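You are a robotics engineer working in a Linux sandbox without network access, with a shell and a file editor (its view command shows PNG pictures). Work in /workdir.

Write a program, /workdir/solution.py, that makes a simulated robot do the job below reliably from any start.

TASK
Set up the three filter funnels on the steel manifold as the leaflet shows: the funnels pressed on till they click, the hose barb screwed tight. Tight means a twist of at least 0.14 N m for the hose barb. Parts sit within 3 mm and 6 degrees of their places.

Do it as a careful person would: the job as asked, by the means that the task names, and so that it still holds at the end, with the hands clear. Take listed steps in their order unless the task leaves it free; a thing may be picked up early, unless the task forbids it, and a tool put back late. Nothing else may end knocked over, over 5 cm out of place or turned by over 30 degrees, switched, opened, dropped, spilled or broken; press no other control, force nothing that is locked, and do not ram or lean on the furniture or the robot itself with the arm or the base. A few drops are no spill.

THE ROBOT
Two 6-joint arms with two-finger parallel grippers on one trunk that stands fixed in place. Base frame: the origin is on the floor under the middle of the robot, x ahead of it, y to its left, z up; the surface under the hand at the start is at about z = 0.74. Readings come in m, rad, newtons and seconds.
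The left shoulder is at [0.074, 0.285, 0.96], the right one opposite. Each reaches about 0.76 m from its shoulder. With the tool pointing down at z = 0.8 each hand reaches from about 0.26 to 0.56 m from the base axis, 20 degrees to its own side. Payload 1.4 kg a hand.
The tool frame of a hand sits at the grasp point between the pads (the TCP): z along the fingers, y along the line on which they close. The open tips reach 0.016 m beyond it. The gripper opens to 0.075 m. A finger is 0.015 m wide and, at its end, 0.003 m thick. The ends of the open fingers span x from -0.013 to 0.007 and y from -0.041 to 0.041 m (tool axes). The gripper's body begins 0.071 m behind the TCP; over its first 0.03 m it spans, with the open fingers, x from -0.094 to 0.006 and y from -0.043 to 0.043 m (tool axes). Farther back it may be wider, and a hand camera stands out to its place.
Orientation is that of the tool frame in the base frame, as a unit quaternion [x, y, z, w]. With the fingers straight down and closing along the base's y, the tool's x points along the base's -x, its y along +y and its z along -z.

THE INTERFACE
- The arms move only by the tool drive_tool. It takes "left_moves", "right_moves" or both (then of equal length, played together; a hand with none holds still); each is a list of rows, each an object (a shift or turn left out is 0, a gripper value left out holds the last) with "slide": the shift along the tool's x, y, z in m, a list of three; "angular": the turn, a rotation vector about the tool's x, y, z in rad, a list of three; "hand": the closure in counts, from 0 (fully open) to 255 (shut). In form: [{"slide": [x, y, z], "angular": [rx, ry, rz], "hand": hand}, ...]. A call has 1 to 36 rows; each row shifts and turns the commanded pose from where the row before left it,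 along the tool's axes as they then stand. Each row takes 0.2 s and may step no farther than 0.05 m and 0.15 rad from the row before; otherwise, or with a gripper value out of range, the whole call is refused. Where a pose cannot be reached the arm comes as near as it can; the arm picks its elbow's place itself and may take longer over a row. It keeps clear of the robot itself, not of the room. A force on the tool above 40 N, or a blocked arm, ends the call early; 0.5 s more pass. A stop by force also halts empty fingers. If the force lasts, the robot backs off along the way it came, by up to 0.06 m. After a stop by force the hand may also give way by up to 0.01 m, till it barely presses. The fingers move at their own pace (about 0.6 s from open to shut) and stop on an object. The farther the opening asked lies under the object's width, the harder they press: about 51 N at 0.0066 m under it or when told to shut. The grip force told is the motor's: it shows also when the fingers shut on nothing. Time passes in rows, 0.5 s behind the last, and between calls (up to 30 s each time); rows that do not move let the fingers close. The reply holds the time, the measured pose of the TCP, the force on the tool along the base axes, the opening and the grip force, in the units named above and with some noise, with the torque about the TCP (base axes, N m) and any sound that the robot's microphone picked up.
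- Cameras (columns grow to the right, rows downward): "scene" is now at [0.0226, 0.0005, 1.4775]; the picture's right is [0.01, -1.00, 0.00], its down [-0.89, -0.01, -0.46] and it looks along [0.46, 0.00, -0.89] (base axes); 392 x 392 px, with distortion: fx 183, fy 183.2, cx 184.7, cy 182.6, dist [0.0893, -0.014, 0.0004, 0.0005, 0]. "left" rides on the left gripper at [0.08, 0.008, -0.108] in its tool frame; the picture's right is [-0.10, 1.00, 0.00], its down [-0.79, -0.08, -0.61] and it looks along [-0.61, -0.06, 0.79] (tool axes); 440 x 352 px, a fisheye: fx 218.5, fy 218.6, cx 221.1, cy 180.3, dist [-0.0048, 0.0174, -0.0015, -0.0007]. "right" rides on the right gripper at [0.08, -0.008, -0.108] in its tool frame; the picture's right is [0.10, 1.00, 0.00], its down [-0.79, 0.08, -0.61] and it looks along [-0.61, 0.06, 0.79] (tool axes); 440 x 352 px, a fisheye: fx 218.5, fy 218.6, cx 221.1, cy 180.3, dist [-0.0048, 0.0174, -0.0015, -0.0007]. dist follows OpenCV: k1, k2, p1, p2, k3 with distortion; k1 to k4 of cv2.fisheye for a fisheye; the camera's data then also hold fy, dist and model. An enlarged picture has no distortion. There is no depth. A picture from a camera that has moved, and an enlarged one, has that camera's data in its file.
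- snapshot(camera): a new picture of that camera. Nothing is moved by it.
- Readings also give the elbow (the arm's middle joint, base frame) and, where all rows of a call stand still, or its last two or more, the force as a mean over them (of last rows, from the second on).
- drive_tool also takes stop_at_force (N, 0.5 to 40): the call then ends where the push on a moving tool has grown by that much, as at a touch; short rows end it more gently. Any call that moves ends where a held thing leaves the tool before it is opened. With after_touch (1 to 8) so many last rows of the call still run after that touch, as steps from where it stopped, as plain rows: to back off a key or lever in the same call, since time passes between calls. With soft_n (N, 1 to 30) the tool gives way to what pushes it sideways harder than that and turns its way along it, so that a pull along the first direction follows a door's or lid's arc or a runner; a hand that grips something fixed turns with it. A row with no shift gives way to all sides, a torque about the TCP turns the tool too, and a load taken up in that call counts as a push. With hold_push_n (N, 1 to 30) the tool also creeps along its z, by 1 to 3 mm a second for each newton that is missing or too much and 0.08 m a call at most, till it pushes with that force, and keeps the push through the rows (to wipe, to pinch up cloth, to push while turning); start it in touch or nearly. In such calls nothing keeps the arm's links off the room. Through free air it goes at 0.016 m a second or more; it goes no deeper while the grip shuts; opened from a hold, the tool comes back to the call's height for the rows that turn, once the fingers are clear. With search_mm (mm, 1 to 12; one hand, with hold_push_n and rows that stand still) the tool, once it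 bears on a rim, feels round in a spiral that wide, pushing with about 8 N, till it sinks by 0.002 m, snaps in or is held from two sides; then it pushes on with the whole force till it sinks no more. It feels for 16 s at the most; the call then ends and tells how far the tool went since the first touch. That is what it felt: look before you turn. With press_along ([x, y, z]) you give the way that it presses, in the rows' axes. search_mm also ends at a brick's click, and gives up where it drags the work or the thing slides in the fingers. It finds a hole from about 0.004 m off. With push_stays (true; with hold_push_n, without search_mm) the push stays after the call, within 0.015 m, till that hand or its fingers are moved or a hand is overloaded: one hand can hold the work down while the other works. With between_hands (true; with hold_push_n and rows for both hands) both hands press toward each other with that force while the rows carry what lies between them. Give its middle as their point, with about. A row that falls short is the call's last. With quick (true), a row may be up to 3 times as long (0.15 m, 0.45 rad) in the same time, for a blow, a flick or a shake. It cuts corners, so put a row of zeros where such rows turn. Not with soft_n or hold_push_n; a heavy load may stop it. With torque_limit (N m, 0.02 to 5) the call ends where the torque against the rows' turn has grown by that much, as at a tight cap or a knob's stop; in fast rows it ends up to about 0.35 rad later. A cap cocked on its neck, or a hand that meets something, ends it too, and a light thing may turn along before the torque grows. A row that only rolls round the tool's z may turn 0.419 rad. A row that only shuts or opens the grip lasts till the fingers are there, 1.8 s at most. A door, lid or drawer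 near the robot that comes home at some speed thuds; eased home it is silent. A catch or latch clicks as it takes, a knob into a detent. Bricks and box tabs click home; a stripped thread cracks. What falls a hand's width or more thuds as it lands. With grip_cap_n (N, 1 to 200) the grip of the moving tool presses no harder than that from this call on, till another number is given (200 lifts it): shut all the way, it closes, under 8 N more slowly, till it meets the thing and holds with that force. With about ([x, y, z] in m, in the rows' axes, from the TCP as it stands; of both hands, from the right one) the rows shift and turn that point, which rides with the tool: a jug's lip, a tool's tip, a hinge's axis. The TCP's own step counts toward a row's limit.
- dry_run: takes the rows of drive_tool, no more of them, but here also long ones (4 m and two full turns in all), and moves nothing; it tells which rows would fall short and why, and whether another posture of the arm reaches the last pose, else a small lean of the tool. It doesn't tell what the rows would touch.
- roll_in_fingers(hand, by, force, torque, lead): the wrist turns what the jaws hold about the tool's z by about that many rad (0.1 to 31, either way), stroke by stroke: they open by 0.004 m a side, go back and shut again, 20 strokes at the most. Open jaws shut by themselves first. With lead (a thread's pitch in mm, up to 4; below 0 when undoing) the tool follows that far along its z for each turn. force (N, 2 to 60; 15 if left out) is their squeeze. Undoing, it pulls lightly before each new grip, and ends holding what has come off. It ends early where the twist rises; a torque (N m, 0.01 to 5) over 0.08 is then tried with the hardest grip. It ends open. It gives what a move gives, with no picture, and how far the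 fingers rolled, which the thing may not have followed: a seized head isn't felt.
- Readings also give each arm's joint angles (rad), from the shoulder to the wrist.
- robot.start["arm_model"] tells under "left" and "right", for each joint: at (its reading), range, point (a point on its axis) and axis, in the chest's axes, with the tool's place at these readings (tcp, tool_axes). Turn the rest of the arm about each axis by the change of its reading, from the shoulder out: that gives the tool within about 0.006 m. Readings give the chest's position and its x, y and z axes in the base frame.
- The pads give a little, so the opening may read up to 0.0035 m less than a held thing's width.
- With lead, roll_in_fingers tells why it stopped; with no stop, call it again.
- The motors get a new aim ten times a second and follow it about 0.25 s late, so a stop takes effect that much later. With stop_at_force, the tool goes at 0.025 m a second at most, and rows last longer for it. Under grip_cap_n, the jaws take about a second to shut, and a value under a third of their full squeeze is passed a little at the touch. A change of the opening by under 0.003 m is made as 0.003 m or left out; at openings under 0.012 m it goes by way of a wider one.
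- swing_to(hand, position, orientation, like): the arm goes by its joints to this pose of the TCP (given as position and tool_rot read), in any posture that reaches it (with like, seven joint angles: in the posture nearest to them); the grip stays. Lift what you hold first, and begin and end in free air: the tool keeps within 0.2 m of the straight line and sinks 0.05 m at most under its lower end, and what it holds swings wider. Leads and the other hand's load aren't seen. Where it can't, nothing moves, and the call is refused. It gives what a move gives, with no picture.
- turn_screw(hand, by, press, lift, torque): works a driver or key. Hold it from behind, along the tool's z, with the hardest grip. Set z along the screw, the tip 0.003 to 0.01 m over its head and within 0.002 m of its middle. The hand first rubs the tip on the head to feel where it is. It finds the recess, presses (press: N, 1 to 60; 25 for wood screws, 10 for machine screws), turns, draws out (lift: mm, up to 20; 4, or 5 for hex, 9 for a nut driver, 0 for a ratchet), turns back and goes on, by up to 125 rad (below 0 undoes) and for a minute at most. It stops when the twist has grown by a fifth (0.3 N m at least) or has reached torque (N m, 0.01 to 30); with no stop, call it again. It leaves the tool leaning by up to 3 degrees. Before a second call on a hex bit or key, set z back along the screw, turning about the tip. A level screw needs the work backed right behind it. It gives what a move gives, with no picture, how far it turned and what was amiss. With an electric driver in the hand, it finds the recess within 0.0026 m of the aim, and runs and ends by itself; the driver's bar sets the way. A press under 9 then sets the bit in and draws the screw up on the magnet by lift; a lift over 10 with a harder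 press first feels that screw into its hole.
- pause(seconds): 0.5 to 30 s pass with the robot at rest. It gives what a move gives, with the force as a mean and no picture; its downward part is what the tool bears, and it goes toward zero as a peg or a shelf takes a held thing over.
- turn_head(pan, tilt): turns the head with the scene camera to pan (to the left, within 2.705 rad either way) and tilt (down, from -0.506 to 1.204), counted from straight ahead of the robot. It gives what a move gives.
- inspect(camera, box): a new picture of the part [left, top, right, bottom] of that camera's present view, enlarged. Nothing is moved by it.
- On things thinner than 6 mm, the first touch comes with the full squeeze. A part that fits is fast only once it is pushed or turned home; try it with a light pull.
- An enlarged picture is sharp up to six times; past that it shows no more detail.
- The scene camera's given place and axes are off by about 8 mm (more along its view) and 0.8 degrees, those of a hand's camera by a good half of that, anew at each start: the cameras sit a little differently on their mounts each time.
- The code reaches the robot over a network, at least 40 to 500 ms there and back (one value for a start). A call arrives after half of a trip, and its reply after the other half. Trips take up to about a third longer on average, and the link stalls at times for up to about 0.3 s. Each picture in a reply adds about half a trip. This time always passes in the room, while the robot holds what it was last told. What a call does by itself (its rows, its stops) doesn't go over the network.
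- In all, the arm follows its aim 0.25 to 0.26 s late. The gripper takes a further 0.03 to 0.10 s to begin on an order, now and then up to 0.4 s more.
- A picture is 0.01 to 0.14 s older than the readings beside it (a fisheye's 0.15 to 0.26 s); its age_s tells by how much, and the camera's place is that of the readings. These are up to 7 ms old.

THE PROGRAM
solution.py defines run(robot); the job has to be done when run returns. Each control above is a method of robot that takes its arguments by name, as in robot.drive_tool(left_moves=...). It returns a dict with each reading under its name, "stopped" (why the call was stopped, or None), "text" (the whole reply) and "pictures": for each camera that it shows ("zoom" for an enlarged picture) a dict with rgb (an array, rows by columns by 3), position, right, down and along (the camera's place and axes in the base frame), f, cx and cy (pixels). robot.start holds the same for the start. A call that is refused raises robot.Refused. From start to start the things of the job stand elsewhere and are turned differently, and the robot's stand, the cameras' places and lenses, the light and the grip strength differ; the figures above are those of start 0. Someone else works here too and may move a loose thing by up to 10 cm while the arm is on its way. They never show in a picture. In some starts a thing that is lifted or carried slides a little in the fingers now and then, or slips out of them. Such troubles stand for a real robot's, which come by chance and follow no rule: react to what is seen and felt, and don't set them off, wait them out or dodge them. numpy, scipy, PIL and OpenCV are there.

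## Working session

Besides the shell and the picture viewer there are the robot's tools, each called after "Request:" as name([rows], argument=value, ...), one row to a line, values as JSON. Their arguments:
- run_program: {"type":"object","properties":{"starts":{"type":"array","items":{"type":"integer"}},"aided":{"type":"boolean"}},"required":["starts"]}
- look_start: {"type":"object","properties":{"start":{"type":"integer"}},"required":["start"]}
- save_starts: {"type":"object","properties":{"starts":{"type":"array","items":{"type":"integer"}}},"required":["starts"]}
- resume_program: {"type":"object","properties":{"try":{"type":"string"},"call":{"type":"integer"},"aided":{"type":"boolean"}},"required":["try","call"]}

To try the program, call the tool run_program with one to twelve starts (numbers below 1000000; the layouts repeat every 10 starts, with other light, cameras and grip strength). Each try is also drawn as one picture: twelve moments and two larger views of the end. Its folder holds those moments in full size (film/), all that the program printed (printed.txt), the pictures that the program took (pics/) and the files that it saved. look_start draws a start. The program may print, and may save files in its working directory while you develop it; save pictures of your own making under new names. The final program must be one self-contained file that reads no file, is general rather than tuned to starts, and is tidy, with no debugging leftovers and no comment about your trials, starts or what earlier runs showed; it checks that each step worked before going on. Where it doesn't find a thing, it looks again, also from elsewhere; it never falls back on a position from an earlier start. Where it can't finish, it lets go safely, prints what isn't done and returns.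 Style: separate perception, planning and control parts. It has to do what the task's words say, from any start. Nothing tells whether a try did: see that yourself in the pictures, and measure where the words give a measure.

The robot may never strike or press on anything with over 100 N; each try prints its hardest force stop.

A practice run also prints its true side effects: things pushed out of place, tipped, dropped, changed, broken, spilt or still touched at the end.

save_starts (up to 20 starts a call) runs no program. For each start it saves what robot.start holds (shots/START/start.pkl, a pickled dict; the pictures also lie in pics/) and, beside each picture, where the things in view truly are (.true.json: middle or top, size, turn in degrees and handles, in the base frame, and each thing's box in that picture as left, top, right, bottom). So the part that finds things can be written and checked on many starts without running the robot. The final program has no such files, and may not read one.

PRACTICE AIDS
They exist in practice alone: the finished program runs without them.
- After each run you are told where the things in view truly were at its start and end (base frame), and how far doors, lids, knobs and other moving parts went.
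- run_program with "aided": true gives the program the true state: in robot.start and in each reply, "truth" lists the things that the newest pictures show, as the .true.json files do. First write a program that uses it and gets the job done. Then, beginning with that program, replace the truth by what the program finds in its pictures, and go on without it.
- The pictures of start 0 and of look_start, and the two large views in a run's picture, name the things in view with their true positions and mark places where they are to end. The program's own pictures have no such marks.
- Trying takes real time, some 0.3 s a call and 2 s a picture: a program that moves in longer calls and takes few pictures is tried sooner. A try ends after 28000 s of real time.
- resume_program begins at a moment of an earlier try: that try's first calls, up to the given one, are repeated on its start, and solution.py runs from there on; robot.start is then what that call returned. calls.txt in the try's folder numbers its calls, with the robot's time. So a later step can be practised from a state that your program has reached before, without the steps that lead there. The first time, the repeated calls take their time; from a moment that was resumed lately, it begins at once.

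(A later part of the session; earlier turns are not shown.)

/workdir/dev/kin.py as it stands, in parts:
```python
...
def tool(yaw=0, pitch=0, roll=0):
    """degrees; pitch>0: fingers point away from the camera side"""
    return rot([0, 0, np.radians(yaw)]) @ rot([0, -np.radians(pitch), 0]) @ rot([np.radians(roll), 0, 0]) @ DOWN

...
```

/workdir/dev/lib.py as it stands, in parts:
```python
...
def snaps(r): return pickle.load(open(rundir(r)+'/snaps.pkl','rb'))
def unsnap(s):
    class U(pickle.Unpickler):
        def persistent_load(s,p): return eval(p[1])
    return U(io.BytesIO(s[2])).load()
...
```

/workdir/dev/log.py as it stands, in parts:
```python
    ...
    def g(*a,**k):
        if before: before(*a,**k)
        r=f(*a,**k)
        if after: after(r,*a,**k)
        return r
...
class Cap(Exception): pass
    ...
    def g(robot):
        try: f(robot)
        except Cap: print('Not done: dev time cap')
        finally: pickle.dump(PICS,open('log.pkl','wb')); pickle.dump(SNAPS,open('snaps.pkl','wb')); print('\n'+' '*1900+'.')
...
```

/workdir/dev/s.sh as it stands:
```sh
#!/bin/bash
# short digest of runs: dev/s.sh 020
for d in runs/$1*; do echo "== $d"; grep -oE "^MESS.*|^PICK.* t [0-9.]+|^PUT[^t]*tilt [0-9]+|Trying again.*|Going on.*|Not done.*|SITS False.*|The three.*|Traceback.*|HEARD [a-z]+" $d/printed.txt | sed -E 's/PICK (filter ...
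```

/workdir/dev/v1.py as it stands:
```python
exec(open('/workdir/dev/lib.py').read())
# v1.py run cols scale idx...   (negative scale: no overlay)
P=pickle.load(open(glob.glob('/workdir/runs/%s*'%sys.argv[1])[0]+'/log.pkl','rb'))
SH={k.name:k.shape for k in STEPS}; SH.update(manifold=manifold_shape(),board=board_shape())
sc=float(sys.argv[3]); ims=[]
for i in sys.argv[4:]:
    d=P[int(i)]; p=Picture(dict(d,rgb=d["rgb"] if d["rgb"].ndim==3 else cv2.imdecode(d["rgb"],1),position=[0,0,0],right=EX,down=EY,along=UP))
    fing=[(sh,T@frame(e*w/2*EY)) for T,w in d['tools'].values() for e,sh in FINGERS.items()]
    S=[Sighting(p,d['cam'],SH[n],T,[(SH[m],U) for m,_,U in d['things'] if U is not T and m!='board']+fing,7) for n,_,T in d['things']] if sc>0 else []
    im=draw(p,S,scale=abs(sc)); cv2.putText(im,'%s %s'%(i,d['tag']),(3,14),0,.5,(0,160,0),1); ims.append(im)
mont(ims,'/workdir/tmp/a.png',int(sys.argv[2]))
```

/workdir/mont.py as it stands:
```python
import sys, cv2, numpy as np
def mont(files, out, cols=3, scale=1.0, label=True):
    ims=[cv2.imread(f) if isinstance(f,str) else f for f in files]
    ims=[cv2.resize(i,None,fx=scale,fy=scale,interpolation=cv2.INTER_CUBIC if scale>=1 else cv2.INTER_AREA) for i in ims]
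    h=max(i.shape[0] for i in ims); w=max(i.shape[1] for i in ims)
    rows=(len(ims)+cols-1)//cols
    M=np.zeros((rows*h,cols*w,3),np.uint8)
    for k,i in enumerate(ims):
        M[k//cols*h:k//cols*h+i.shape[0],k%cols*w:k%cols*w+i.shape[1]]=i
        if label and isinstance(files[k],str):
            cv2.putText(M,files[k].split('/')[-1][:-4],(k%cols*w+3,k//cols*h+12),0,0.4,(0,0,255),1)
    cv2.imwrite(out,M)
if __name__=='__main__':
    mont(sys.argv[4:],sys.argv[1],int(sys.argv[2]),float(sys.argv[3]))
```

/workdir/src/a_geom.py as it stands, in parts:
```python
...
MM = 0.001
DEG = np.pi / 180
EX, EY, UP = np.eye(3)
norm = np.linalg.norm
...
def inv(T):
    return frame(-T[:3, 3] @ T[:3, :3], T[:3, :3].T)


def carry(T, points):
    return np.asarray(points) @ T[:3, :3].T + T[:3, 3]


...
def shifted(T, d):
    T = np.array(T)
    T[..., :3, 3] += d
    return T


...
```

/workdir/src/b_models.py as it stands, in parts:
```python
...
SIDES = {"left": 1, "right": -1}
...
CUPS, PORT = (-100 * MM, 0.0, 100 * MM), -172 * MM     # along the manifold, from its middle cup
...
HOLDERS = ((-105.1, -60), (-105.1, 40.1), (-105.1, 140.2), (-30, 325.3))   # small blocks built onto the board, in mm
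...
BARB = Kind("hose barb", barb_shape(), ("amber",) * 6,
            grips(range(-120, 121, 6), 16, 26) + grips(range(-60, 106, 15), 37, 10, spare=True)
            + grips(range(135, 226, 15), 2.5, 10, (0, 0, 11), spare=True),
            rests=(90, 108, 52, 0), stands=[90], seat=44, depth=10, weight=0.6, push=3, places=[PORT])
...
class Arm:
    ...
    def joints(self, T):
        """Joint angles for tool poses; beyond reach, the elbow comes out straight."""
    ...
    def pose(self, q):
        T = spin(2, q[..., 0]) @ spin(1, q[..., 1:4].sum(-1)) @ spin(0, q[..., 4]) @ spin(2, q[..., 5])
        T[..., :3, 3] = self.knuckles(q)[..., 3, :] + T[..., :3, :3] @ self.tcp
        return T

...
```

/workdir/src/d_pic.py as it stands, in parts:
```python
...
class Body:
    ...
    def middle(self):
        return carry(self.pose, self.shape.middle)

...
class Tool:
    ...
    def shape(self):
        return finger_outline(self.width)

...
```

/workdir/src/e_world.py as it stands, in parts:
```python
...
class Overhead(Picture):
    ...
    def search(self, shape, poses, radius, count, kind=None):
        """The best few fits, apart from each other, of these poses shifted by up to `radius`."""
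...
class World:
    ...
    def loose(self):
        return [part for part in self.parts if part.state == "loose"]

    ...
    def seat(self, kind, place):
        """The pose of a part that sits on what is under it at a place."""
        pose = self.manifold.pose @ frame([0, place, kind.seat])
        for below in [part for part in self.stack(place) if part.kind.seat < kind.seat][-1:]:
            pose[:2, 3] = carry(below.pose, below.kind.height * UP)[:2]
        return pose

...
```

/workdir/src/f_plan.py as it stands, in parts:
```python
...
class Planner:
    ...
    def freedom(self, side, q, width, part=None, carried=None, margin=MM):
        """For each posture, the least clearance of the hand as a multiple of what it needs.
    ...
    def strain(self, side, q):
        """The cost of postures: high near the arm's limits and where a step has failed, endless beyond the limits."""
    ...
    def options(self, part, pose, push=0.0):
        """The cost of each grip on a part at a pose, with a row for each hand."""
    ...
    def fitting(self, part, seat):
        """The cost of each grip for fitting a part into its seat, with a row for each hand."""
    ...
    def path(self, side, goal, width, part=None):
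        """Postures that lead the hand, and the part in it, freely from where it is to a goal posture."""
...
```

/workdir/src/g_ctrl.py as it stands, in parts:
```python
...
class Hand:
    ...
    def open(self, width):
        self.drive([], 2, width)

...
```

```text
truly, at the end (base frame, m): filter base middle [0.581, -0.055, 0.811], turned -138.0 degrees; funnel lid middle [0.581, -0.055, 0.901], turned 161.0 degrees; filter base middle [0.58, 0.045, 0.811], turned 52.0 degrees; funnel lid middle [0.579, 0.145, 0.901], turned -103.0 degrees; filter base middle [0.579, 0.145, 0.811], turned -169.0 degrees; funnel lid middle [0.58, 0.046, 0.901], turned 45.0 degrees; filter funnel middle [0.581, -0.055, 0.86], turned -163.0 degrees; filter funnel middle [0.58, 0.045, 0.86], turned 179.0 degrees; filter funnel middle [0.579, 0.145, 0.86], turned -149.0 degrees; hose barb middle [0.583, -0.127, 0.816], turned -55.0 degrees
rb q0.81 s0 t1.00 h 0.1 
    shut  45 F [ 0.1 -0.4  0.3] w24.3 [ 0  0  6 -7  0  1] M -0.11 M 0.16 M 0.47 M 0.39 
    press off [2.4 1.0 0.8] tilt [-1.1 -0.3] 0 F [-0.6 -0.7 -0.9] w24.3 [ -1  -3  -2 -12  -1   3]  <snap 19> 
   pic 135 scene | all q0.92 s6 |  lid q0.92 s0 t1.00 h -0.5 
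    SITS True [-0.9  0.4 -0.5] [-0.4 -0.1] 
   pic 136 scene | all q0.90 s4 |  lid q0.91 s0 t1.00 h -0.5 
    SITS True [-0.4  0.4 -0.5] [-0.2 -0.0] 
   pic 137 scene | all q0.89 s2 |  lid q0.92 s0 t1.00 h -0.1 
    SITS True [-0.2 -0.7 -0.1] [-0.0  0.0] The three funnels are set up and the hose barb is tight.

                                                                                                                                                                                                                                                                                                                                                                                                                                                                                                                                                                                                                                                                                                                                                                                                                                                                                                                                                                                                                                                                                                                                                                                                                                                                                                                                                                                                                                                                                                                                                                                                                                                                                                                                                                                                                                                                                                                                                                            .

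start 106: the program ran to its end; ended at 964 s after 406 calls; force stops 0; side effects: none; picture: runs/031_start106/film.png
truly, at the start (base frame, m): filter base middle [0.559, -0.242, 0.769], turned 100.0 degrees; filter support middle [0.423, 0.122, 0.757], turned -107.0 degrees; funnel lid middle [0.61, 0.207, 0.76], turned -65.0 degrees; filter base middle [0.425, -0.265, 0.769], turned -98.0 degrees; filter support middle [0.38, -0.014, 0.757], turned 179.0 degrees; funnel lid middle [0.308, 0.066, 0.76], turned 93.0 degrees; filter base middle [0.33, -0.238, 0.769], turned -170.0 degrees; filter support middle [0.438, -0.115, 0.757], turned -4.0 degrees; funnel lid middle [0.321, 0.265, 0.76], turned -15.0 degrees; filter funnel middle [0.593, -0.346, 0.776], turned -10.0 degrees; filter funnel middle [0.416, -0.534, 0.768], turned 71.0 degrees; filter funnel middle [0.34, -0.411, 0.773], turned -37.0 degrees; hose barb middle [0.487, 0.348, 0.761], turned 4.0 degrees; blue work board middle [0.477, -0.02, 0.75], turned -90.0 degrees; steel manifold middle [0.527, -0.02, 0.778], turned -90.0 degrees
truly, at the end (base frame, m): filter base middle [0.527, -0.005, 0.811], turned 122.0 degrees; funnel lid middle [0.528, -0.005, 0.901], turned -86.0 degrees; filter base middle [0.527, 0.094, 0.811], turned -76.0 degrees; funnel lid middle [0.527, -0.104, 0.901], turned 13.0 degrees; filter base middle [0.526, -0.105, 0.811], turned 168.0 degrees; funnel lid middle [0.526, 0.095, 0.901], turned 23.0 degrees; filter funnel middle [0.526, -0.105, 0.86], turned -145.0 degrees; filter funnel middle [0.527, 0.094, 0.86], turned 62.0 degrees; filter funnel middle [0.527, -0.005, 0.86], turned 155.0 degrees; hose barb middle [0.526, -0.177, 0.816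], turned -73.0 degrees
76 s0 t1.00 h 0.4 
    shut  45 F [-0.4  0.2 -0.2] w24.8 [-1 -5  5 -2 -1  1] M 0.11 M 0.08 M 0.38 M 0.17 M 0.22 M 0.27 
    press off [3.6 0.2 1.0] tilt [-1.0  0.0] 0 F [-1.6 -1.0  0.3] w24.8 [ 1 -3 -2 -9  3  1]  <snap 15> 
   pic 116 scene | all q0.90 s6 |  lid q0.95 s0 t1.00 h -0.7 
    SITS True [-0.0  0.8 -0.7] [-0.5  0.0] 
   pic 117 scene | all q0.89 s3 |  lid q0.95 s0 t1.00 h 0.1 
    SITS True [-0.1 -0.2  0.1] [-0.2  0.2] 
   pic 118 scene | all q0.89 s1 |  lid q0.93 s0 t1.00 h -0.4 
    SITS True [-0.6  0.0 -0.4] [-0.1 -0.0] The three funnels are set up and the hose barb is tight.

                                                                                                                                                                                                                                                                                                                                                                                                                                                                                                                                                                                                                                                                                                                                                                                                                                                                                                                                                                                                                                                                                                                                                                                                                                                                                                                                                                                                                                                                                                                                                                                                                                                                                                                                                                                                                                                  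                                                                                                                          .

start 107: the program ran to its end; ended at 641 s after 283 calls; force stops 0; side effects: none; picture: runs/031_start107/film.png
truly, at the start (base frame, m): filter base middle [0.724, -0.267, 0.769], turned 157.0 degrees; filter support middle [0.512, 0.101, 0.757], turned 162.0 degrees; funnel lid middle [0.673, 0.209, 0.76], turned 15.0 degrees; filter base middle [0.453, -0.268, 0.769], turned 45.0 degrees; filter support middle [0.419, 0.138, 0.757], turned -90.0 degrees; funnel lid middle [0.461, 0.311, 0.76], turned -91.0 degrees; filter base middle [0.482, -0.05, 0.769], turned -51.0 degrees; filter support middle [0.403, -0.085, 0.75], turned -43.0 degrees; funnel lid middle [0.403, 0.052, 0.758], turned -112.0 degrees; filter funnel middle [0.573, -0.328, 0.776], turned -2.0 degrees; filter funnel middle [0.567, -0.49, 0.768], turned -112.0 degrees; filter funnel middle [0.427, -0.413, 0.773], turned -33.0 degrees; hose barb middle [0.588, 0.33, 0.761], turned 160.0 degrees; blue work board middle [0.577, -0.02, 0.75], turned -90.0 degrees; steel manifold middle [0.627, -0.02, 0.778], turned -90.0 degrees
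truly, at the end (base frame, m): filter base middle [0.627, -0.105, 0.811], turned -179.0 degrees; funnel lid middle [0.626, 0.095, 0.901], turned 8.0 degrees; filter base middle [0.627, -0.005, 0.811], turned 71.0 degrees; funnel lid middle [0.626, -0.005, 0.901], turned -120.0 degrees; filter base middle [0.627, 0.095, 0.811], turned -35.0 degrees; funnel lid middle [0.626, -0.105, 0.901], turned 172.0 degrees; filter funnel middle [0.627, 0.095, 0.86], turned 114.0 degrees; filter funnel middle [0.627, -0.105, 0.86], turned 119.0 degrees; filter funnel middle [0.627, -0.005, 0.86], turned 150.0 degrees; hose barb middle [0.464, 0.089, 0.76], turned 142.0 degrees
rying again: no way was found to bring a hose barb to its place.
 <snap 25>  <snap 26> Trying again: no way was found to bring a hose barb to its place.
 <snap 27>  <snap 28> Trying again: no way was found to bring a hose barb to its place.
 <snap 29>  <snap 30> Trying again: no way was found to bring a hose barb to its place.
 <snap 31>  <snap 32> Trying again: no way was found to bring a hose barb to its place.
 <snap 33>  <snap 34> Trying again: no way was found to bring a hose barb to its place.
 <snap 35> Not done: 1 x hose barb fitted, hose barb screwed tight, last check of the lids.

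                                                                                                                                                                                                                                                                                                                                                                                                                                                                                                                                                                                                                                                                                                                                                                                                                                                                                                                                                                                                                                                                                                                                                                                                                                                                                                                                                                                                                                                                                                                                                                                                                                                                                                                                                                                                                                                                                                                                                                            .

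start 108: the program ran to its end; ended at 1080 s after 432 calls; force stops 0; side effects: none; picture: runs/031_start108/film.png
truly, at the start (base frame, m): filter base middle [0.556, -0.309, 0.769], turned -21.0 degrees; filter support middle [0.341, 0.098, 0.758], turned 2.0 degrees; funnel lid middle [0.511, 0.179, 0.76], turned -127.0 degrees; filter base middle [0.299, -0.447, 0.769], turned 25.0 degrees; filter support middle [0.379, -0.134, 0.757], turned 97.0 degrees; funnel lid middle [0.25, 0.019, 0.758], turned -73.0 degrees; filter base middle [0.358, -0.236, 0.769], turned -4.0 degrees; filter support middle [0.416, -0.353, 0.757], turned 66.0 degrees; funnel lid middle [0.301, 0.288, 0.76], turned 180.0 degrees; filter funnel middle [0.562, -0.382, 0.776], turned 14.0 degrees; filter funnel middle [0.428, -0.502, 0.768], turned -161.0 degrees; filter funnel middle [0.272, -0.304, 0.775], turned 78.0 degrees; hose barb middle [0.431, 0.223, 0.761], turned -158.0 degrees; blue work board middle [0.427, -0.07, 0.75], turned -90.0 degrees; steel manifold middle [0.477, -0.07, 0.778], turned -90.0 degrees
truly, at the end (base frame, m): funnel lid middle [0.477, -0.155, 0.901], turned -179.0 degrees; filter base middle [0.477, -0.055, 0.811], turned 112.0 degrees; funnel lid middle [0.476, 0.045, 0.901], turned -176.0 degrees; filter base middle [0.477, 0.045, 0.811], turned 12.0 degrees; funnel lid middle [0.477, -0.054, 0.901], turned -165.0 degrees; filter funnel middle [0.477, -0.055, 0.86], turned 72.0 degrees; filter funnel middle [0.477, -0.155, 0.86], turned -164.0 degrees; filter funnel middle [0.477, 0.045, 0.86], turned 138.0 degrees; hose barb middle [0.477, -0.227, 0.816], turned -87.0 degrees
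q0.75 s0 t1.00 h 0.4 
    shut  45 F [-0.2  0.4  0.2] w24.9 [ 0 -3  6 -8  0  2] M 0.00 M 0.03 M 0.11 M 0.23 M 0.28 
    press off [ 1.8 -0.7  0.4] tilt [-0.8  0.2] 0 F [-0.7 -0.9  0.7] w24.7 [ 2 -3 -2 -8  0  1]  <snap 15> 
   pic 120 scene | all q0.89 s3 |  lid q0.92 s1 t1.00 h -0.5 
    SITS True [-0.5  0.2 -0.5] [-0.2  0.1] 
   pic 121 scene | all q0.90 s5 |  lid q0.94 s0 t1.00 h -0.6 
    SITS True [-0.6  0.1 -0.6] [-0.4 -0.0] 
   pic 122 scene | all q0.87 s1 |  lid q0.88 s0 t1.00 h -0.6 
    SITS True [-1.1 -0.0 -0.6] [-0.1 -0.0] The three funnels are set up and the hose barb is tight.

                                                                                                                                                                                                                                                                                                                                                                                                                                                                                                                                                                                                                                                                                                                                                                                                                                                                                                                                                                                                                                                                                                                                                                                                                                                                                                                                                                                                                                                                                                                                                                                                                                                                                                                                                                                                                                                                          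                                                                                                  .

start 109: the program ran to its end; ended at 353 s after 188 calls; force stops 0; side effects: fm frit1 on the floor; picture: runs/031_start109/film.png
truly, at the start (base frame, m): filter base middle [0.582, -0.227, 0.769], turned 179.0 degrees; filter support middle [0.319, 0.309, 0.757], turned -144.0 degrees; funnel lid middle [0.558, 0.176, 0.76], turned 47.0 degrees; filter base middle [0.399, -0.313, 0.769], turned -90.0 degrees; filter support middle [0.296, -0.054, 0.758], turned -108.0 degrees; funnel lid middle [0.377, 0.069, 0.76], turned -94.0 degrees; filter base middle [0.306, -0.313, 0.769], turned -90.0 degrees; filter support middle [0.284, -0.426, 0.757], turned 60.0 degrees; funnel lid middle [0.366, 0.185, 0.76], turned 35.0 degrees; filter funnel middle [0.448, -0.394, 0.776], turned 95.0 degrees; filter funnel middle [0.434, -0.497, 0.768], turned 159.0 degrees; filter funnel middle [0.309, -0.226, 0.776], turned -69.0 degrees; hose barb middle [0.378, 0.292, 0.761], turned -80.0 degrees; blue work board middle [0.427, -0.07, 0.75], turned -90.0 degrees; steel manifold middle [0.477, -0.07, 0.778], turned -90.0 degrees
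truly, at the end (base frame, m): filter base middle [0.478, 0.045, 0.812], turned -151.0 degrees; filter support middle [0.477, -0.055, 0.831], turned 136.0 degrees; funnel lid middle [0.558, 0.176, 0.76], turned 47.0 degrees; filter base middle [0.477, -0.056, 0.811], turned -57.0 degrees; filter support middle [-0.071, -0.309, 0.009], turned -79.0 degrees; funnel lid middle [0.377, 0.069, 0.76], turned -94.0 degrees; filter base middle [0.477, -0.155, 0.811], turned -27.0 degrees; filter support middle [0.477, -0.155, 0.831], turned 144.0 degrees; funnel lid middle [0.366, 0.185, 0.76], turned 35.0 degrees; filter funnel middle [0.477, -0.391, 0.776], turned 6.0 degrees; filter funnel middle [0.434, -0.497, 0.768], turned 159.0 degrees; filter funnel middle [0.312, -0.224, 0.776], turned 15.0 degrees; hose barb middle [0.381, 0.292, 0.761], turned 3.0 degrees
no way was found to bring a filter support to its place.
 <snap 24>  <snap 25> Trying again: no way was found to bring a filter support to its place.
 <snap 26>  <snap 27> Trying again: no way was found to bring a filter support to its place.
 <snap 28>  <snap 29> Trying again: no way was found to bring a filter support to its place.
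 <snap 30>  <snap 31> Trying again: no way was found to bring a filter support to its place.
 <snap 32> Not done: 1 x filter support fitted, 3 x filter funnel fitted, 3 x funnel lid fitted, 1 x hose barb fitted, hose barb screwed tight, last check of the lids.

                                                                                                                                                                                                                                                                                                                                                                                                                                                                                                                                                                                                                                                                                                                                                                                                                                                                                                                                                                                                                                                                                                                                                                                                                                                                                                                                                                                                                                                                                                                                                                                                                                                                                                                                                                                                                                                                                                                                                                            .
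```

```bash
cd /workdir; bash dev/s.sh 031_start107 1700; bash dev/s.sh 031_start109 1500; for d in runs/031*; do echo $d; grep -oE "Trying again.*|Going on.*" $d/printed.txt | cut -c1-150 | uniq -c; done
```

```text
== runs/031_start107
 base left 40 from0 | t 40.8 | base right 50 from1 | t 81.5 | base right 45 from1 | t 118.5 | support right 40 from1 | t 174.4 | support left 45 from1 | t 207.3 | support right 45 from0 | t 245.7 | funnel right 78 from91 | t 281.7 snap | funnel right 78 from101 | t 365.5 snap | funnel right -54 from91 | t 418.4 snap | lid right 45 from16 | t 471.2 | lid left 50 from1 | t 511.2 | lid left 45 from1 | t 562.0 | barb left -48 from91 | t 595.5 PUT | tilt 90 !!: stopped in row 18 (left hand): the held thing left the tool !!: no way was found to bring a hose barb to its place. !!: no way was found to bring a hose barb to its place. !!: no way was found to bring a hose barb to its place. !!: no way was found to bring a hose barb to its place. !!: no way was found to bring a hose barb to its place. !!: no way was found to bring a hose barb to its place. !!: no way was found to bring a hose barb to its place. !!: no way was found to bring a hose barb to its place. !!: no way was found to bring a hose barb to its place. !!: no way was found to bring a hose barb to its place. !!: no way was found to bring a hose barb to its place. Not done: 1 x hose barb fitted, hose barb screwed tight, last check of the lids. 

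== runs/031_start109
 base right 30 from1 | t 46.2 | base right 20 from1 | t 81.8 | base right 10 from0 | t 115.1 | support left 25 from3 | t 151.6 !!: stopped in row 7 (left hand): the held thing left the tool | support right 10 from1 | t 203.0 | support right 40 from32 | t 242.9 !!: the filter support is no longer where it was. | support left 30 from2 | t 259.2 !!: no way was found to bring a filter support to its place. !!: no way was found to bring a filter support to its place. !!: no way was found to bring a filter support to its place. !!: no way was found to bring a filter support to its place. !!: no way was found to bring a filter support to its place. !!: no way was found to bring a filter support to its place. !!: no way was found to bring a filter support to its place. !!: no way was found to bring a filter support to its place. !!: no way was found to bring a filter support to its place. !!: no way was found to bring a filter support to its place. !!: no way was found to bring a filter support to its place. !!: no way was found to bring a filter support to its place. Not done: 1 x filter support fitted, 3 x filter funnel fitted, 3 x funnel lid fitted, 1 x hose barb fitted, hose barb screwed tight, last check of the lids. 

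runs/031_start100
      1 Trying again: the fingers didn't close on the hose barb.
      1 Trying again: the hose barb is no longer where it was.
runs/031_start101
      1 Trying again: the filter support lies otherwise than it seemed.
      1 Trying again: the hose barb is no longer where it was.
runs/031_start102
      1 Trying again: the left arm stopped short: stopped in row 10 (left hand): the held thing left the tool; the commanded pose is now the measured one.
      1 Trying again: the right arm stopped short: stopped in row 18 (right hand): the held thing left the tool; the commanded pose is now the measured one.
      1 Trying again: the funnel lid lies otherwise than it seemed.
runs/031_start103
      1 Trying again: the filter base is no longer where it was.
runs/031_start104
      1 Trying again: the right arm stopped short: stopped in row 7 (right hand): the held thing left the tool; the commanded pose is now the measured one.
      1 Trying again: the left arm stopped short: stopped in row 5 (left hand): the held thing left the tool; the commanded pose is now the measured one.
runs/031_start105
      1 Trying again: the hose barb doesn't go into its seat.
runs/031_start106
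runs/031_start107
      1 Trying again: the left arm stopped short: stopped in row 18 (left hand): the held thing left the tool; the commanded pose is now the measured one.
     11 Trying again: no way was found to bring a hose barb to its place.
runs/031_start108
runs/031_start109
      1 Trying again: the left arm stopped short: stopped in row 7 (left hand): the held thing left the tool; the commanded pose is now the measured one.
      1 Trying again: the filter support is no longer where it was.
     12 Trying again: no way was found to bring a filter support to its place.
```

```bash
cd /workdir && awk '/PICK filter support/{f=1} f' runs/031_start109/printed.txt | cut -c1-210 | head -90
```

```text
PICK filter support left pitch 25 from3 [299.9 -43.7 758.2] t 151.6 
   pic 37 left | all q0.83 s2 | all q0.82 s0 | all q0.84 s0 | all q0.83 s0 
   pic 38 left 
      confirm 38 filter support True q0.99 s0 t0.98 [300.5 -43.1 758.9] tilt 5 
    settle  err [-1.2  0.7 -0.5] F [0.4 0.5 0.1] w58.0 [ 1  1 -5  1  0  0] 
    shut  30 F [-0.2  0.4  0.1] w38.9 [ 1  1 -3  1  0  0] 
INSERT 0.1 
  STOP [[-967, 541, 1590, 653, 136, 412], [-966, 520, 1542, 723, 137, 413], [-532, 660, 1086, 987, 19, -66], [-896, 412, 1161, 1205, 119, 347]] 16 (1,) {'opening': None} [0.6, -1.6, 0.9] thud, thud
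Trying again: the left arm stopped short: stopped in row 7 (left hand): the held thing left the tool; the commanded pose is now the measured one.
 <snap 4>  <snap 5> 
   pic 39 scene 
   pic 40 scene 
   pic 41 scene | all q0.97 s1 | all q0.87 s0 
      confirm 41 filter funnel True q0.92 s1 t0.87 [ 484.8 -380.4  775.0] tilt 92 
   pic 42 scene 
   pic 43 scene 
   pic 44 scene 
   pic 45 scene 
   pic 46 scene 
   pic 47 scene 
   pic 48 scene 
   pic 49 scene 
   pic 50 scene 
   pic 51 scene | all q0.95 s0 | all q0.95 s0 | all q0.93 s0 | all q0.93 s0 | all q0.95 s0 | all q0.96 s0 | all q0.98 s0 | all q0.96 s0 | all q0.95 s0 | all q0.92 s0 
   pic 52 right | all q0.82 s2 | REVIEW  lid q0.56 sh0.95 | all q0.91 s0 | all q0.82 s0 
   pic 53 right 
      confirm 53 filter support False 
      confirm 53 filter support True q0.62 s1 t0.69 [370.9  52.4 757.7] tilt 32 
PICK filter support right pitch 10 from1 [ 291.3 -417.0  757.3] t 203.0 
   pic 54 right | all q0.89 s2 | all q0.90 s0 
   pic 55 right 
      confirm 55 filter support True q0.99 s0 t1.00 [ 291.6 -416.7  758.1] tilt 0 
    settle  err [-0.9  2.0  0.4] F [-0.8  0.4 -1.0] w57.2 [-2  1 -1 -8  3  0] 
    settle  err [-0.5  1.1 -0.6] F [-0.2  0.6  0.0] w57.2 [-1 -2 -1 -2  1 -3] 
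    shut  30 F [-0.6  0.3  0.0] w38.7 [ 0 -1  0  0  3  1] 
INSERT -0.1 
   pic 56 right | all q0.86 s1 | all q0.86 s0 | all q0.87 s0 
   pic 57 right | all q0.82 s4 | all q0.89 s2 | port q0.93 s0 t0.74 [ 1.2 -0.0  0.4] [ 0.1 -0.2] h 38.9 
    settle off [-0.4 -1.1 16.7] tilt [ 0.2 -0.1] err [-0.3 -1.1 -0.3] F [-0.3  0.1 -0.4] w38.7 [ 3 -1 -1 -1  4  1] 
   pic 58 right | all q0.86 s3 | port q0.95 s0 t0.76 h 16.4 
    settle off [-0.1 -0.4  8.4] tilt [ 0.2 -0.1] err [-0.0 -0.5  0.9] F [-0.1  0.5  0.2] w38.7 [ 2 -2  5 -7  3 -1] 
    settle off [0.4 0.2 0.4] tilt [-0.1 -0.1] err [0.3 0.1 0.4] F [ 0.4 -0.4  0.4] w38.7 [ 0  1 -2  3 -1  0] 
   pic 59 right | all q0.87 s4 | port q0.98 s0 t1.00 h 0.4 
    SITS True [ 0.1 -0.5  0.4] [-0.4  0.2]  <snap 6> 
PICK filter support right pitch 40 from32 [370.9  52.3 758.4] t 242.9 
   pic 60 right | all q0.90 s2 | REVIEW port q0.32 sh0.84 | all q0.93 s0 | all q0.95 s0 
   pic 61 right 
      confirm 61 filter support False 
      confirm 61 filter support False Trying again: the filter support is no longer where it was.
 <snap 7>  <snap 8> 
   pic 62 scene 
   pic 63 scene | all q0.94 s1 
   pic 64 scene 
   pic 65 scene 
   pic 66 scene 
   pic 67 scene 
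   pic 68 scene 
   pic 69 scene 
   pic 70 scene 
   pic 71 scene 
   pic 72 scene 
   pic 73 scene | all q0.94 s1 | all q0.96 s0 | all q0.95 s0 | all q0.95 s0 | all q0.95 s0 | all q0.95 s0 | all q0.98 s0 | all q0.98 s0 | all q0.95 s0 | all q0.93 s0 
      confirm 68 filter support True q0.66 s1 t1.00 [673.6 200.6 759.8] tilt 85 
PICK filter support left pitch 30 from2 [320.1 321.8 755.3] t 259.2 
   pic 74 left | all q0.83 s2 | all q0.84 s0 
   pic 75 left 
      confirm 75 filter support True q0.98 s1 t1.00 [319.8 320.5 757.9] tilt 0 
    settle  err [-0.2 -0.3 -1.1] F [0.7 0.5 0.8] w57.1 [-2 -4 -1  4 -2 -1] 
    shut  30 F [-0.0 -0.1  0.2] w38.7 [-2 -2 -1  4 -4 -5] 
INSERT 0.0 
   pic 76 left | all q0.87 s3 | all q0.86 s0 | all q0.87 s0 
   pic 77 left | all q0.86 s10 | port q0.66 s1 t0.89 [-0.2 -0.4  0.8] [-1.9  0.4] | port q0.65 s0 t0.89 [-0.3 -0.4  0.9] [-2.0  0.4] h 40.6 
    settle off [-1.8  0.2 16.0] tilt [ 0.4 -0.0] err [-1.6  0.2 -1.0] F [ 0.2 -0.2 -0.4] w38.6 [ 1  0 -3 -3 -1  0] 
   pic 78 left | all q0.81 s1 | all q0.81 s1 | port q0.77 s1 t0.88 [ 0.6  0.3 -0.5] [ 1.2 -0.7] | port q0.77 s0 t0.88 [ 0.7  0.3 -0.5] [ 1.3 -0.7] h 15.2 
    settle off [-0.5 -2.6 10.0] tilt [-0.3  0.2] err [-0.6 -2.5  2.4] F [ 0.0 -0.6  1.6] w38.7 [ 1  2  3 -1 -1  1] 
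    settle off [ 0.5 -1.9  9.0] tilt [-0.6  0.4] err [ 0.2 -1.7  8.9] F [-1.5  1.1  2.4] w38.6 [ 2 14  4 -8  1 -2] 
    settle off [ 0.6 -0.1 17.3] tilt [ 0.0 -0.2] err [ 0.6 -0.2  0.3] F [ 0.6 -0.7 -0.4] w38.6 [  1  -6  12 -10   5   0] 
   pic 79 left | all q0.75 s10 | all q0.76 s1 | port q0.77 s0 t0.90 | port q0.77 s0 t0.90 h 17.4 
    settle off [0.1 1.2 5.1] tilt [-0.1 -0.3] err [-0.0  1.0 -2.4] F [ 1.4 -1.5 -0.3] w38.6 [ 3 -1 -9  8  6  2] 
    settle off [ 0.6 -0.5  1.8] tilt [-0.3  0.3] err [ 0.5 -0.4  1.8] F [-0.8 -0.1  0.8] w38.6 [-1  5 -6  6 -2 -2] 
    press off [-0.2 -0.1  0.8] tilt [-0.1  0.1] 3.0 F [-0.8  0.8  2.9] w38.6 [ 1 19 13 19  3 -1] 
   pic 80 left | all q0.76 s1 | all q0.76 s1 | port q0.94 s0 t1.00 h 0.7 
    SITS True [0.0 0.4 0.7] [-0.1  0.1]  <snap 9> Trying again: no way was found to bring a filter support to its place.
 <snap 10>  <snap 11> Trying again: no way was found to bring a filter support to its place.
 <snap 12>  <snap 13> Trying again: no way was found to bring a filter support to its place.
 <snap 14>  <snap 15> Trying again: no way was found to bring a filter support to its place.
 <snap 16>  <snap 17> Trying again: no way was found to bring a filter support to its place.
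 <snap 18>  <snap 19> Trying again: no way was found to bring a filter support to its place.
 <snap 20>  <snap 21> Trying again: no way was found to bring a filter support to its place.
 <snap 22>  <snap 23> Trying again: no way was found to bring a filter support to its place.
```

```bash
cd /workdir && awk '/PICK hose barb/{f=1} f' runs/031_start107/printed.txt | cut -c1-210 | head -22; cat > tmp/t.py <<'E'
exec(open('dev/lib.py').read())
S=snaps('031_start107'); job=unsnap(S[-1]); w=job.world; pl=job.planner
p=[p for p in w.loose()][0]
print(p.pose[:3,3]*1e3,p.pose[:3,2], carry(w.board.pose,np.c_[np.array(HOLDERS)*MM,np.zeros(4)])*1e3)
o=pl.options(p,p.pose); g=pl.fitting(p,w.seat(BARB,PORT))
for k,gr in enumerate(BARB.grips):
    if min(o[:,k].min(),g[:,k].min())<np.inf: print(round(gr.pitch/DEG),gr.spare,o[:,k],g[:,k])
print(S[-1][1])
E
OMP_NUM_THREADS=1 python3 tmp/t.py
```

```text
PICK hose barb left pitch -48 from91 [595.4 348.5 761.5] t 595.5 
   pic 91 left | all q0.93 s1 | all q0.93 s0 
   pic 92 left 
      confirm 92 hose barb True q0.79 s0 t1.00 [594.8 347.9 762.8] tilt 90 
    settle  err [1.1 1.3 0.2] F [-0.1  0.1 -0.6] w45.0 [-4  3 -6 12 -4 -7] 
    shut  30 F [ 0.6 -0.0  0.6] w24.8 [-2 -3  2  0 -1 -7] 
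PUT [578.4 -44.4 760.9] tilt 90 
  STOP [[-90, 1011, 852, 1043, -720, -1221], [-89, 992, 817, 1100, -720, -1221], [-601, 989, 976, 431, 130, 145], [-501, 717, 1108, 701, -92, -215]] 25 (1,) {'opening': None} [1.6, -1.0, 0.7] thud
Trying again: the left arm stopped short: stopped in row 18 (left hand): the held thing left the tool; the commanded pose is now the measured one.
 <snap 13>  <snap 14> 
   pic 93 scene 
   pic 94 scene | all q0.93 s11 
      confirm 94 hose barb True q0.70 s0 t0.96 [476.1 105.4 760.3] tilt 107 Trying again: no way was found to bring a hose barb to its place.
 <snap 15>  <snap 16> Trying again: no way was found to bring a hose barb to its place.
 <snap 17>  <snap 18> Trying again: no way was found to bring a hose barb to its place.
 <snap 19>  <snap 20> Trying again: no way was found to bring a hose barb to its place.
 <snap 21>  <snap 22> Trying again: no way was found to bring a hose barb to its place.
 <snap 23>  <snap 24> Trying again: no way was found to bring a hose barb to its place.
 <snap 25>  <snap 26> Trying again: no way was found to bring a hose barb to its place.
 <snap 27>  <snap 28> Trying again: no way was found to bring a hose barb to its place.
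 <snap 29>  <snap 30> Trying again: no way was found to bring a hose barb to its place.
 <snap 31>  <snap 32> Trying again: no way was found to bring a hose barb to its place.
[498.94 104.76 767.48] [-0.95  0.02 -0.3 ] [[487.24 -63.57 747.96]
 [485.33  36.51 747.99]
 [483.41 136.59 748.02]
 [554.97 323.09 748.06]]
54 False [inf inf] [inf 1.5]
60 False [inf inf] [inf  0.]
95
```

```bash
cd /workdir && cat dev/mc3.py; cat > tmp/t.py <<'E'
exec(open('dev/lib.py').read())
import re,os
for d in sorted(glob.glob('runs/0[23]*')):
    if not os.path.exists(d+'/snaps.pkl'): continue
    t=open(d+'/printed.txt').read(); S=None
    for m in re.finditer(r'left the tool[^\n]*\n <snap (\d+)>',t):
        S=S or pickle.load(open(d+'/snaps.pkl','rb'))
        try: job=unsnap(S[int(m[1])])
        except Exception as e: print(d,'old'); continue
        p=[p for p in job.world.parts if p.state=='held'][0]
        c=re.search(r'confirm \d+ '+p.kind.name+r' True[^\[]*\[([^\]]*)\] tilt (\d+)',t[m.end():])
        pk=re.findall(r'PICK[^\[]*\[([^\]]*)\]',t[:m.start()])[-1]
        at=np.array(c[1].split(),float)
        print(d[5:],p.kind.name,'from',pk,'at',(p.middle*1e3).round(),'fall %.0f'%(carry(p.pose,p.shape.skin)[:,2].min()*1e3-748),'land',at,'moved %.0f'%norm(at[:2]-p.middle[:2]*1e3),'tilt',c[2])
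E
OMP_NUM_THREADS=1 python3 tmp/t.py
```

```text
src=open('/workdir/dev/mc.py').read(); exec(src[:src.index("if __name__")])
def go(j,part):
    t0=time.time(); k,pl=j.planner.next_task()
    try:
        p,side,g,stage=j.planner.route([part],j.world.seat(k,pl))
        pose,op=j.planner.hold(side,part,part.pose,g.local,g.width); so=j.planner.standoff(side,pose,FULL_OPENING,part)
        j.planner.path(side,j.world.tools[side].arm.within(j.world.tools[side].joints(so)),FULL_OPENING)
        r='%s p%.0f w%.0f spare %s op %.0f stage %s'%(side,g.pitch/DEG,g.width*1e3,g.spare,op*1e3,stage is not None and int(angle(stage[:3,2],UP)/DEG))
    except Stuck as e: r='!!!!!!!! '+str(e)[:22]
    print('  ',np.round(carry(inv(j.world.manifold.pose),part.middle)[:2]*1e3),int(angle(part.pose[:3,2],UP)/DEG),'yaw %.0f'%(np.arctan2(part.pose[1,2],part.pose[0,2])/DEG),r,'%.0fs'%(time.time()-t0),flush=True)
j=unsnap(snaps('029_start28')[13]); go(j,[p for p in j.world.loose() if p.kind is FUNNEL][0])
rng=np.random.default_rng(int(sys.argv[2]))
for name,s in states(sys.argv[1]).items():
    if sys.argv[4:] and name.split()[-1] not in sys.argv[4:]: continue
    j=unsnap(s); w=j.world; part=[p for p in w.loose() if p.kind.name==name][0]; print(name)
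    for i in range(int(sys.argv[3])):
        drop(w,part,rng,.12 if part.kind is FUNNEL else .03)
        if carry(inv(w.manifold.pose),part.middle)[0]>0 and abs(carry(inv(w.manifold.pose),part.middle)[1])<.16 and part.kind not in (BASE,SUPPORT): continue
        go(j,part)
028_start8 filter funnel from  450.0 -498.0  766.9 at [ 451. -502.  807.] fall 30 land [ 436.3 -490.1  766.8] moved 19 tilt 91
028_start8 filter funnel from  436.0 -490.2  766.5 at [ 406. -320.  885.] fall 93 land [ 487.3 -317.8  775.3] moved 82 tilt 92
028_start9 filter base from  299.9 -315.6  770.2 at [ 300. -314.  804.] fall 34 land [ 299.  -315.1  769.5] moved 1 tilt 0
029_start28 filter base from  297.5 -456.5  767.6 at [ 300. -454.  808.] fall 38 land [ 297.9 -452.4  769.4] moved 2 tilt 0
029_start28 filter funnel from  427.2 -510.5  767.9 at [ 409. -270.  900.] fall 107 land [ 439.1 -263.1  774.7] moved 31 tilt 91
029_start29 funnel lid from 560.7 173.6 761.6 at [437. 178. 949.] fall 185 land [442.7 204.  760.5] moved 26 tilt 1
030_start31 filter base from  498.3 -317.5  769.8 at [ 499. -317.  803.] fall 33 land [ 493.2 -315.7  769.7] moved 6 tilt 0
030_start31 hose barb from 519.8 267.8 761.5 at [526. 270. 893.] fall 132 land [521.9 267.7 760.6] moved 5 tilt 91
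030_start36 hose barb from 464.6 200.5 760.4 at [455. 179. 857.] fall 97 land [346.2 187.3 760.7] moved 109 tilt 90
031_start102 filter support from 336.8 210.3 758.0 at [477.  56. 873.] fall 116 land [447.8 118.2 758.8] moved 69 tilt 35
031_start102 funnel lid from 255.2  58.5 758.7 at [356.  51. 920.] fall 153 land [379.7 -23.  763. ] moved 78 tilt 145
031_start104 filter base from  586.2 -236.1  769.9 at [ 545. -108.  854.] fall 84 land [ 574.3 -198.7  770.3] moved 96 tilt 1
031_start104 funnel lid from 496.0 227.3 761.9 at [496. 225. 933.] fall 172 land [508.2 219.  760.7] moved 14 tilt 1
031_start107 hose barb from 595.4 348.5 761.5 at [545.  70. 866.] fall 103 land [476.1 105.4 760.3] moved 78 tilt 107
031_start109 filter support from 299.9 -43.7 758.2 at [326. -33. 942.] fall 184 land [370.9  52.4 757.7] moved 97 tilt 32
```

```bash
cd /workdir && cat dev/mc.py; cat > tmp/t.py <<'E'
exec(open('dev/lib.py').read())
S=snaps('031_start107'); job=unsnap(S[-1]); w=job.world; pl=job.planner
p=[p for p in w.loose()][0]
for side in SIDES:
  tool=w.tools[side]
  for g in BARB.grips:
    T=p.pose@pl.TURNS@inv(g.local); q=tool.joints(T)
    ok=(pl.strain(side,q)<np.inf)&(pl.strain(side,tool.joints(shifted(T,0.05*UP)))<np.inf)
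    if ok.any():
        f=[pl.freedom(side,q[ok],g.width+x*MM,p).max() for x in (7,3)]
        if max(f)>-1.5: print(side,round(g.pitch/DEG),round(g.width*1e3),ok.sum(),np.array(f))
E
OMP_NUM_THREADS=1 python3 tmp/t.py; python3 dev/v1.py 031_start107 1 2 94
```

```text
exec(open('/workdir/dev/lib.py').read())
# random dropped poses; which have no grip?
def states(run):
    out={}
    for s in snaps(run):
        j=unsnap(s)
        if j.world.board.state=='lost' or any(h.part for h in j.hands.values()) or j.world.lost(): continue
        t=j.planner.next_task()
        if t: out[t[0].name]=s
    return out
def drop(w,part,rng,roll):
    k=part.kind; part.state='lost'
    while 1:
        tilt=k.rests[0] if k is FUNNEL and rng.random()<.85 else rng.choice(k.rests)
        spot=carry(w.board.pose,[rng.uniform(-.13,.14),rng.uniform(-.33,.33),0]); yaw=rng.uniform(0,2*np.pi)
        T=resting(k.shape,tilt,yaw,w.floor(spot))
        def gap(T):
            p=carry(T,k.shape.skin); hi=p[p[:,2]>TABLE_HEIGHT+BOARD_THICKNESS+2*MM]
            return min(w.gap(p),w.board.shape.distance(carry(inv(w.board.pose),hi)).min()-1.5*MM if len(hi) else 1, min(k.shape.distance(carry(inv(T)@t.pose,t.shape.skin)).min() for t in w.things() if t is not w.board),k.shape.distance(carry(inv(T)@w.board.pose,w.board.shape.skin[w.board.shape.skin[:,2]>MM])).min())
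        if gap(T)<0: continue
        d=heading(yaw+np.pi/2*rng.choice([-1,1]))
        for _ in range(int(roll/MM)):
            if gap(shifted(T,d*MM))<0: break
            T=shifted(T,d*MM)
        if abs(carry(inv(w.board.pose),T[:3,3])[0])>.16: continue
        part.put(T,doubt(1,1)); part.state='loose'; return
if __name__=='__main__':
  rng=np.random.default_rng(0)
  for run in sys.argv[1:]:
    for name,s in states(run).items():
        j=unsnap(s); w=j.world; part=[p for p in w.loose() if p.kind.name==name][0]; bad=[]; N=40; t0=time.time()
        for i in range(N):
            drop(w,part,rng,.12 if part.kind is FUNNEL else .03)
            if j.planner.options(part,part.pose).min()==np.inf: bad.append((*np.round(carry(inv(w.manifold.pose),part.middle)[:2]*1e3).astype(int).tolist(),int(angle(part.pose[:3,2],UP)/DEG)))
        print(run,name,len(bad),'/',N,bad,'%.0fs'%(time.time()-t0),flush=True)
left -114 26 8 [-1.    0.44]
left -108 26 11 [-0.7   0.57]
left -102 26 12 [-0.27  0.38]
left -96 26 13 [0.1  0.64]
left -90 26 14 [-0.2   0.49]
left -84 26 15 [-0.44  0.44]
left -78 26 16 [-0.61  0.24]
left -72 26 17 [-0.72  0.25]
left -66 26 17 [-0.77  0.27]
left -60 26 16 [-0.74 -0.04]
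left -54 26 13 [-0.96 -0.07]
left -60 10 15 [-0.6  -0.59]
right -108 26 7 [-0.53  0.17]
right -102 26 8 [0.46 0.99]
right -96 26 11 [0.1  0.64]
right -90 26 12 [-0.2   0.34]
right -84 26 12 [-0.44  0.25]
right -78 26 11 [-0.62  0.24]
right -72 26 12 [-0.72  0.26]
right -66 26 11 [-0.77  0.27]
right -60 26 11 [-0.74 -0.03]
right -54 26 12 [-0.96 -0.07]
right -60 10 11 [-0.6  -0.59]
```

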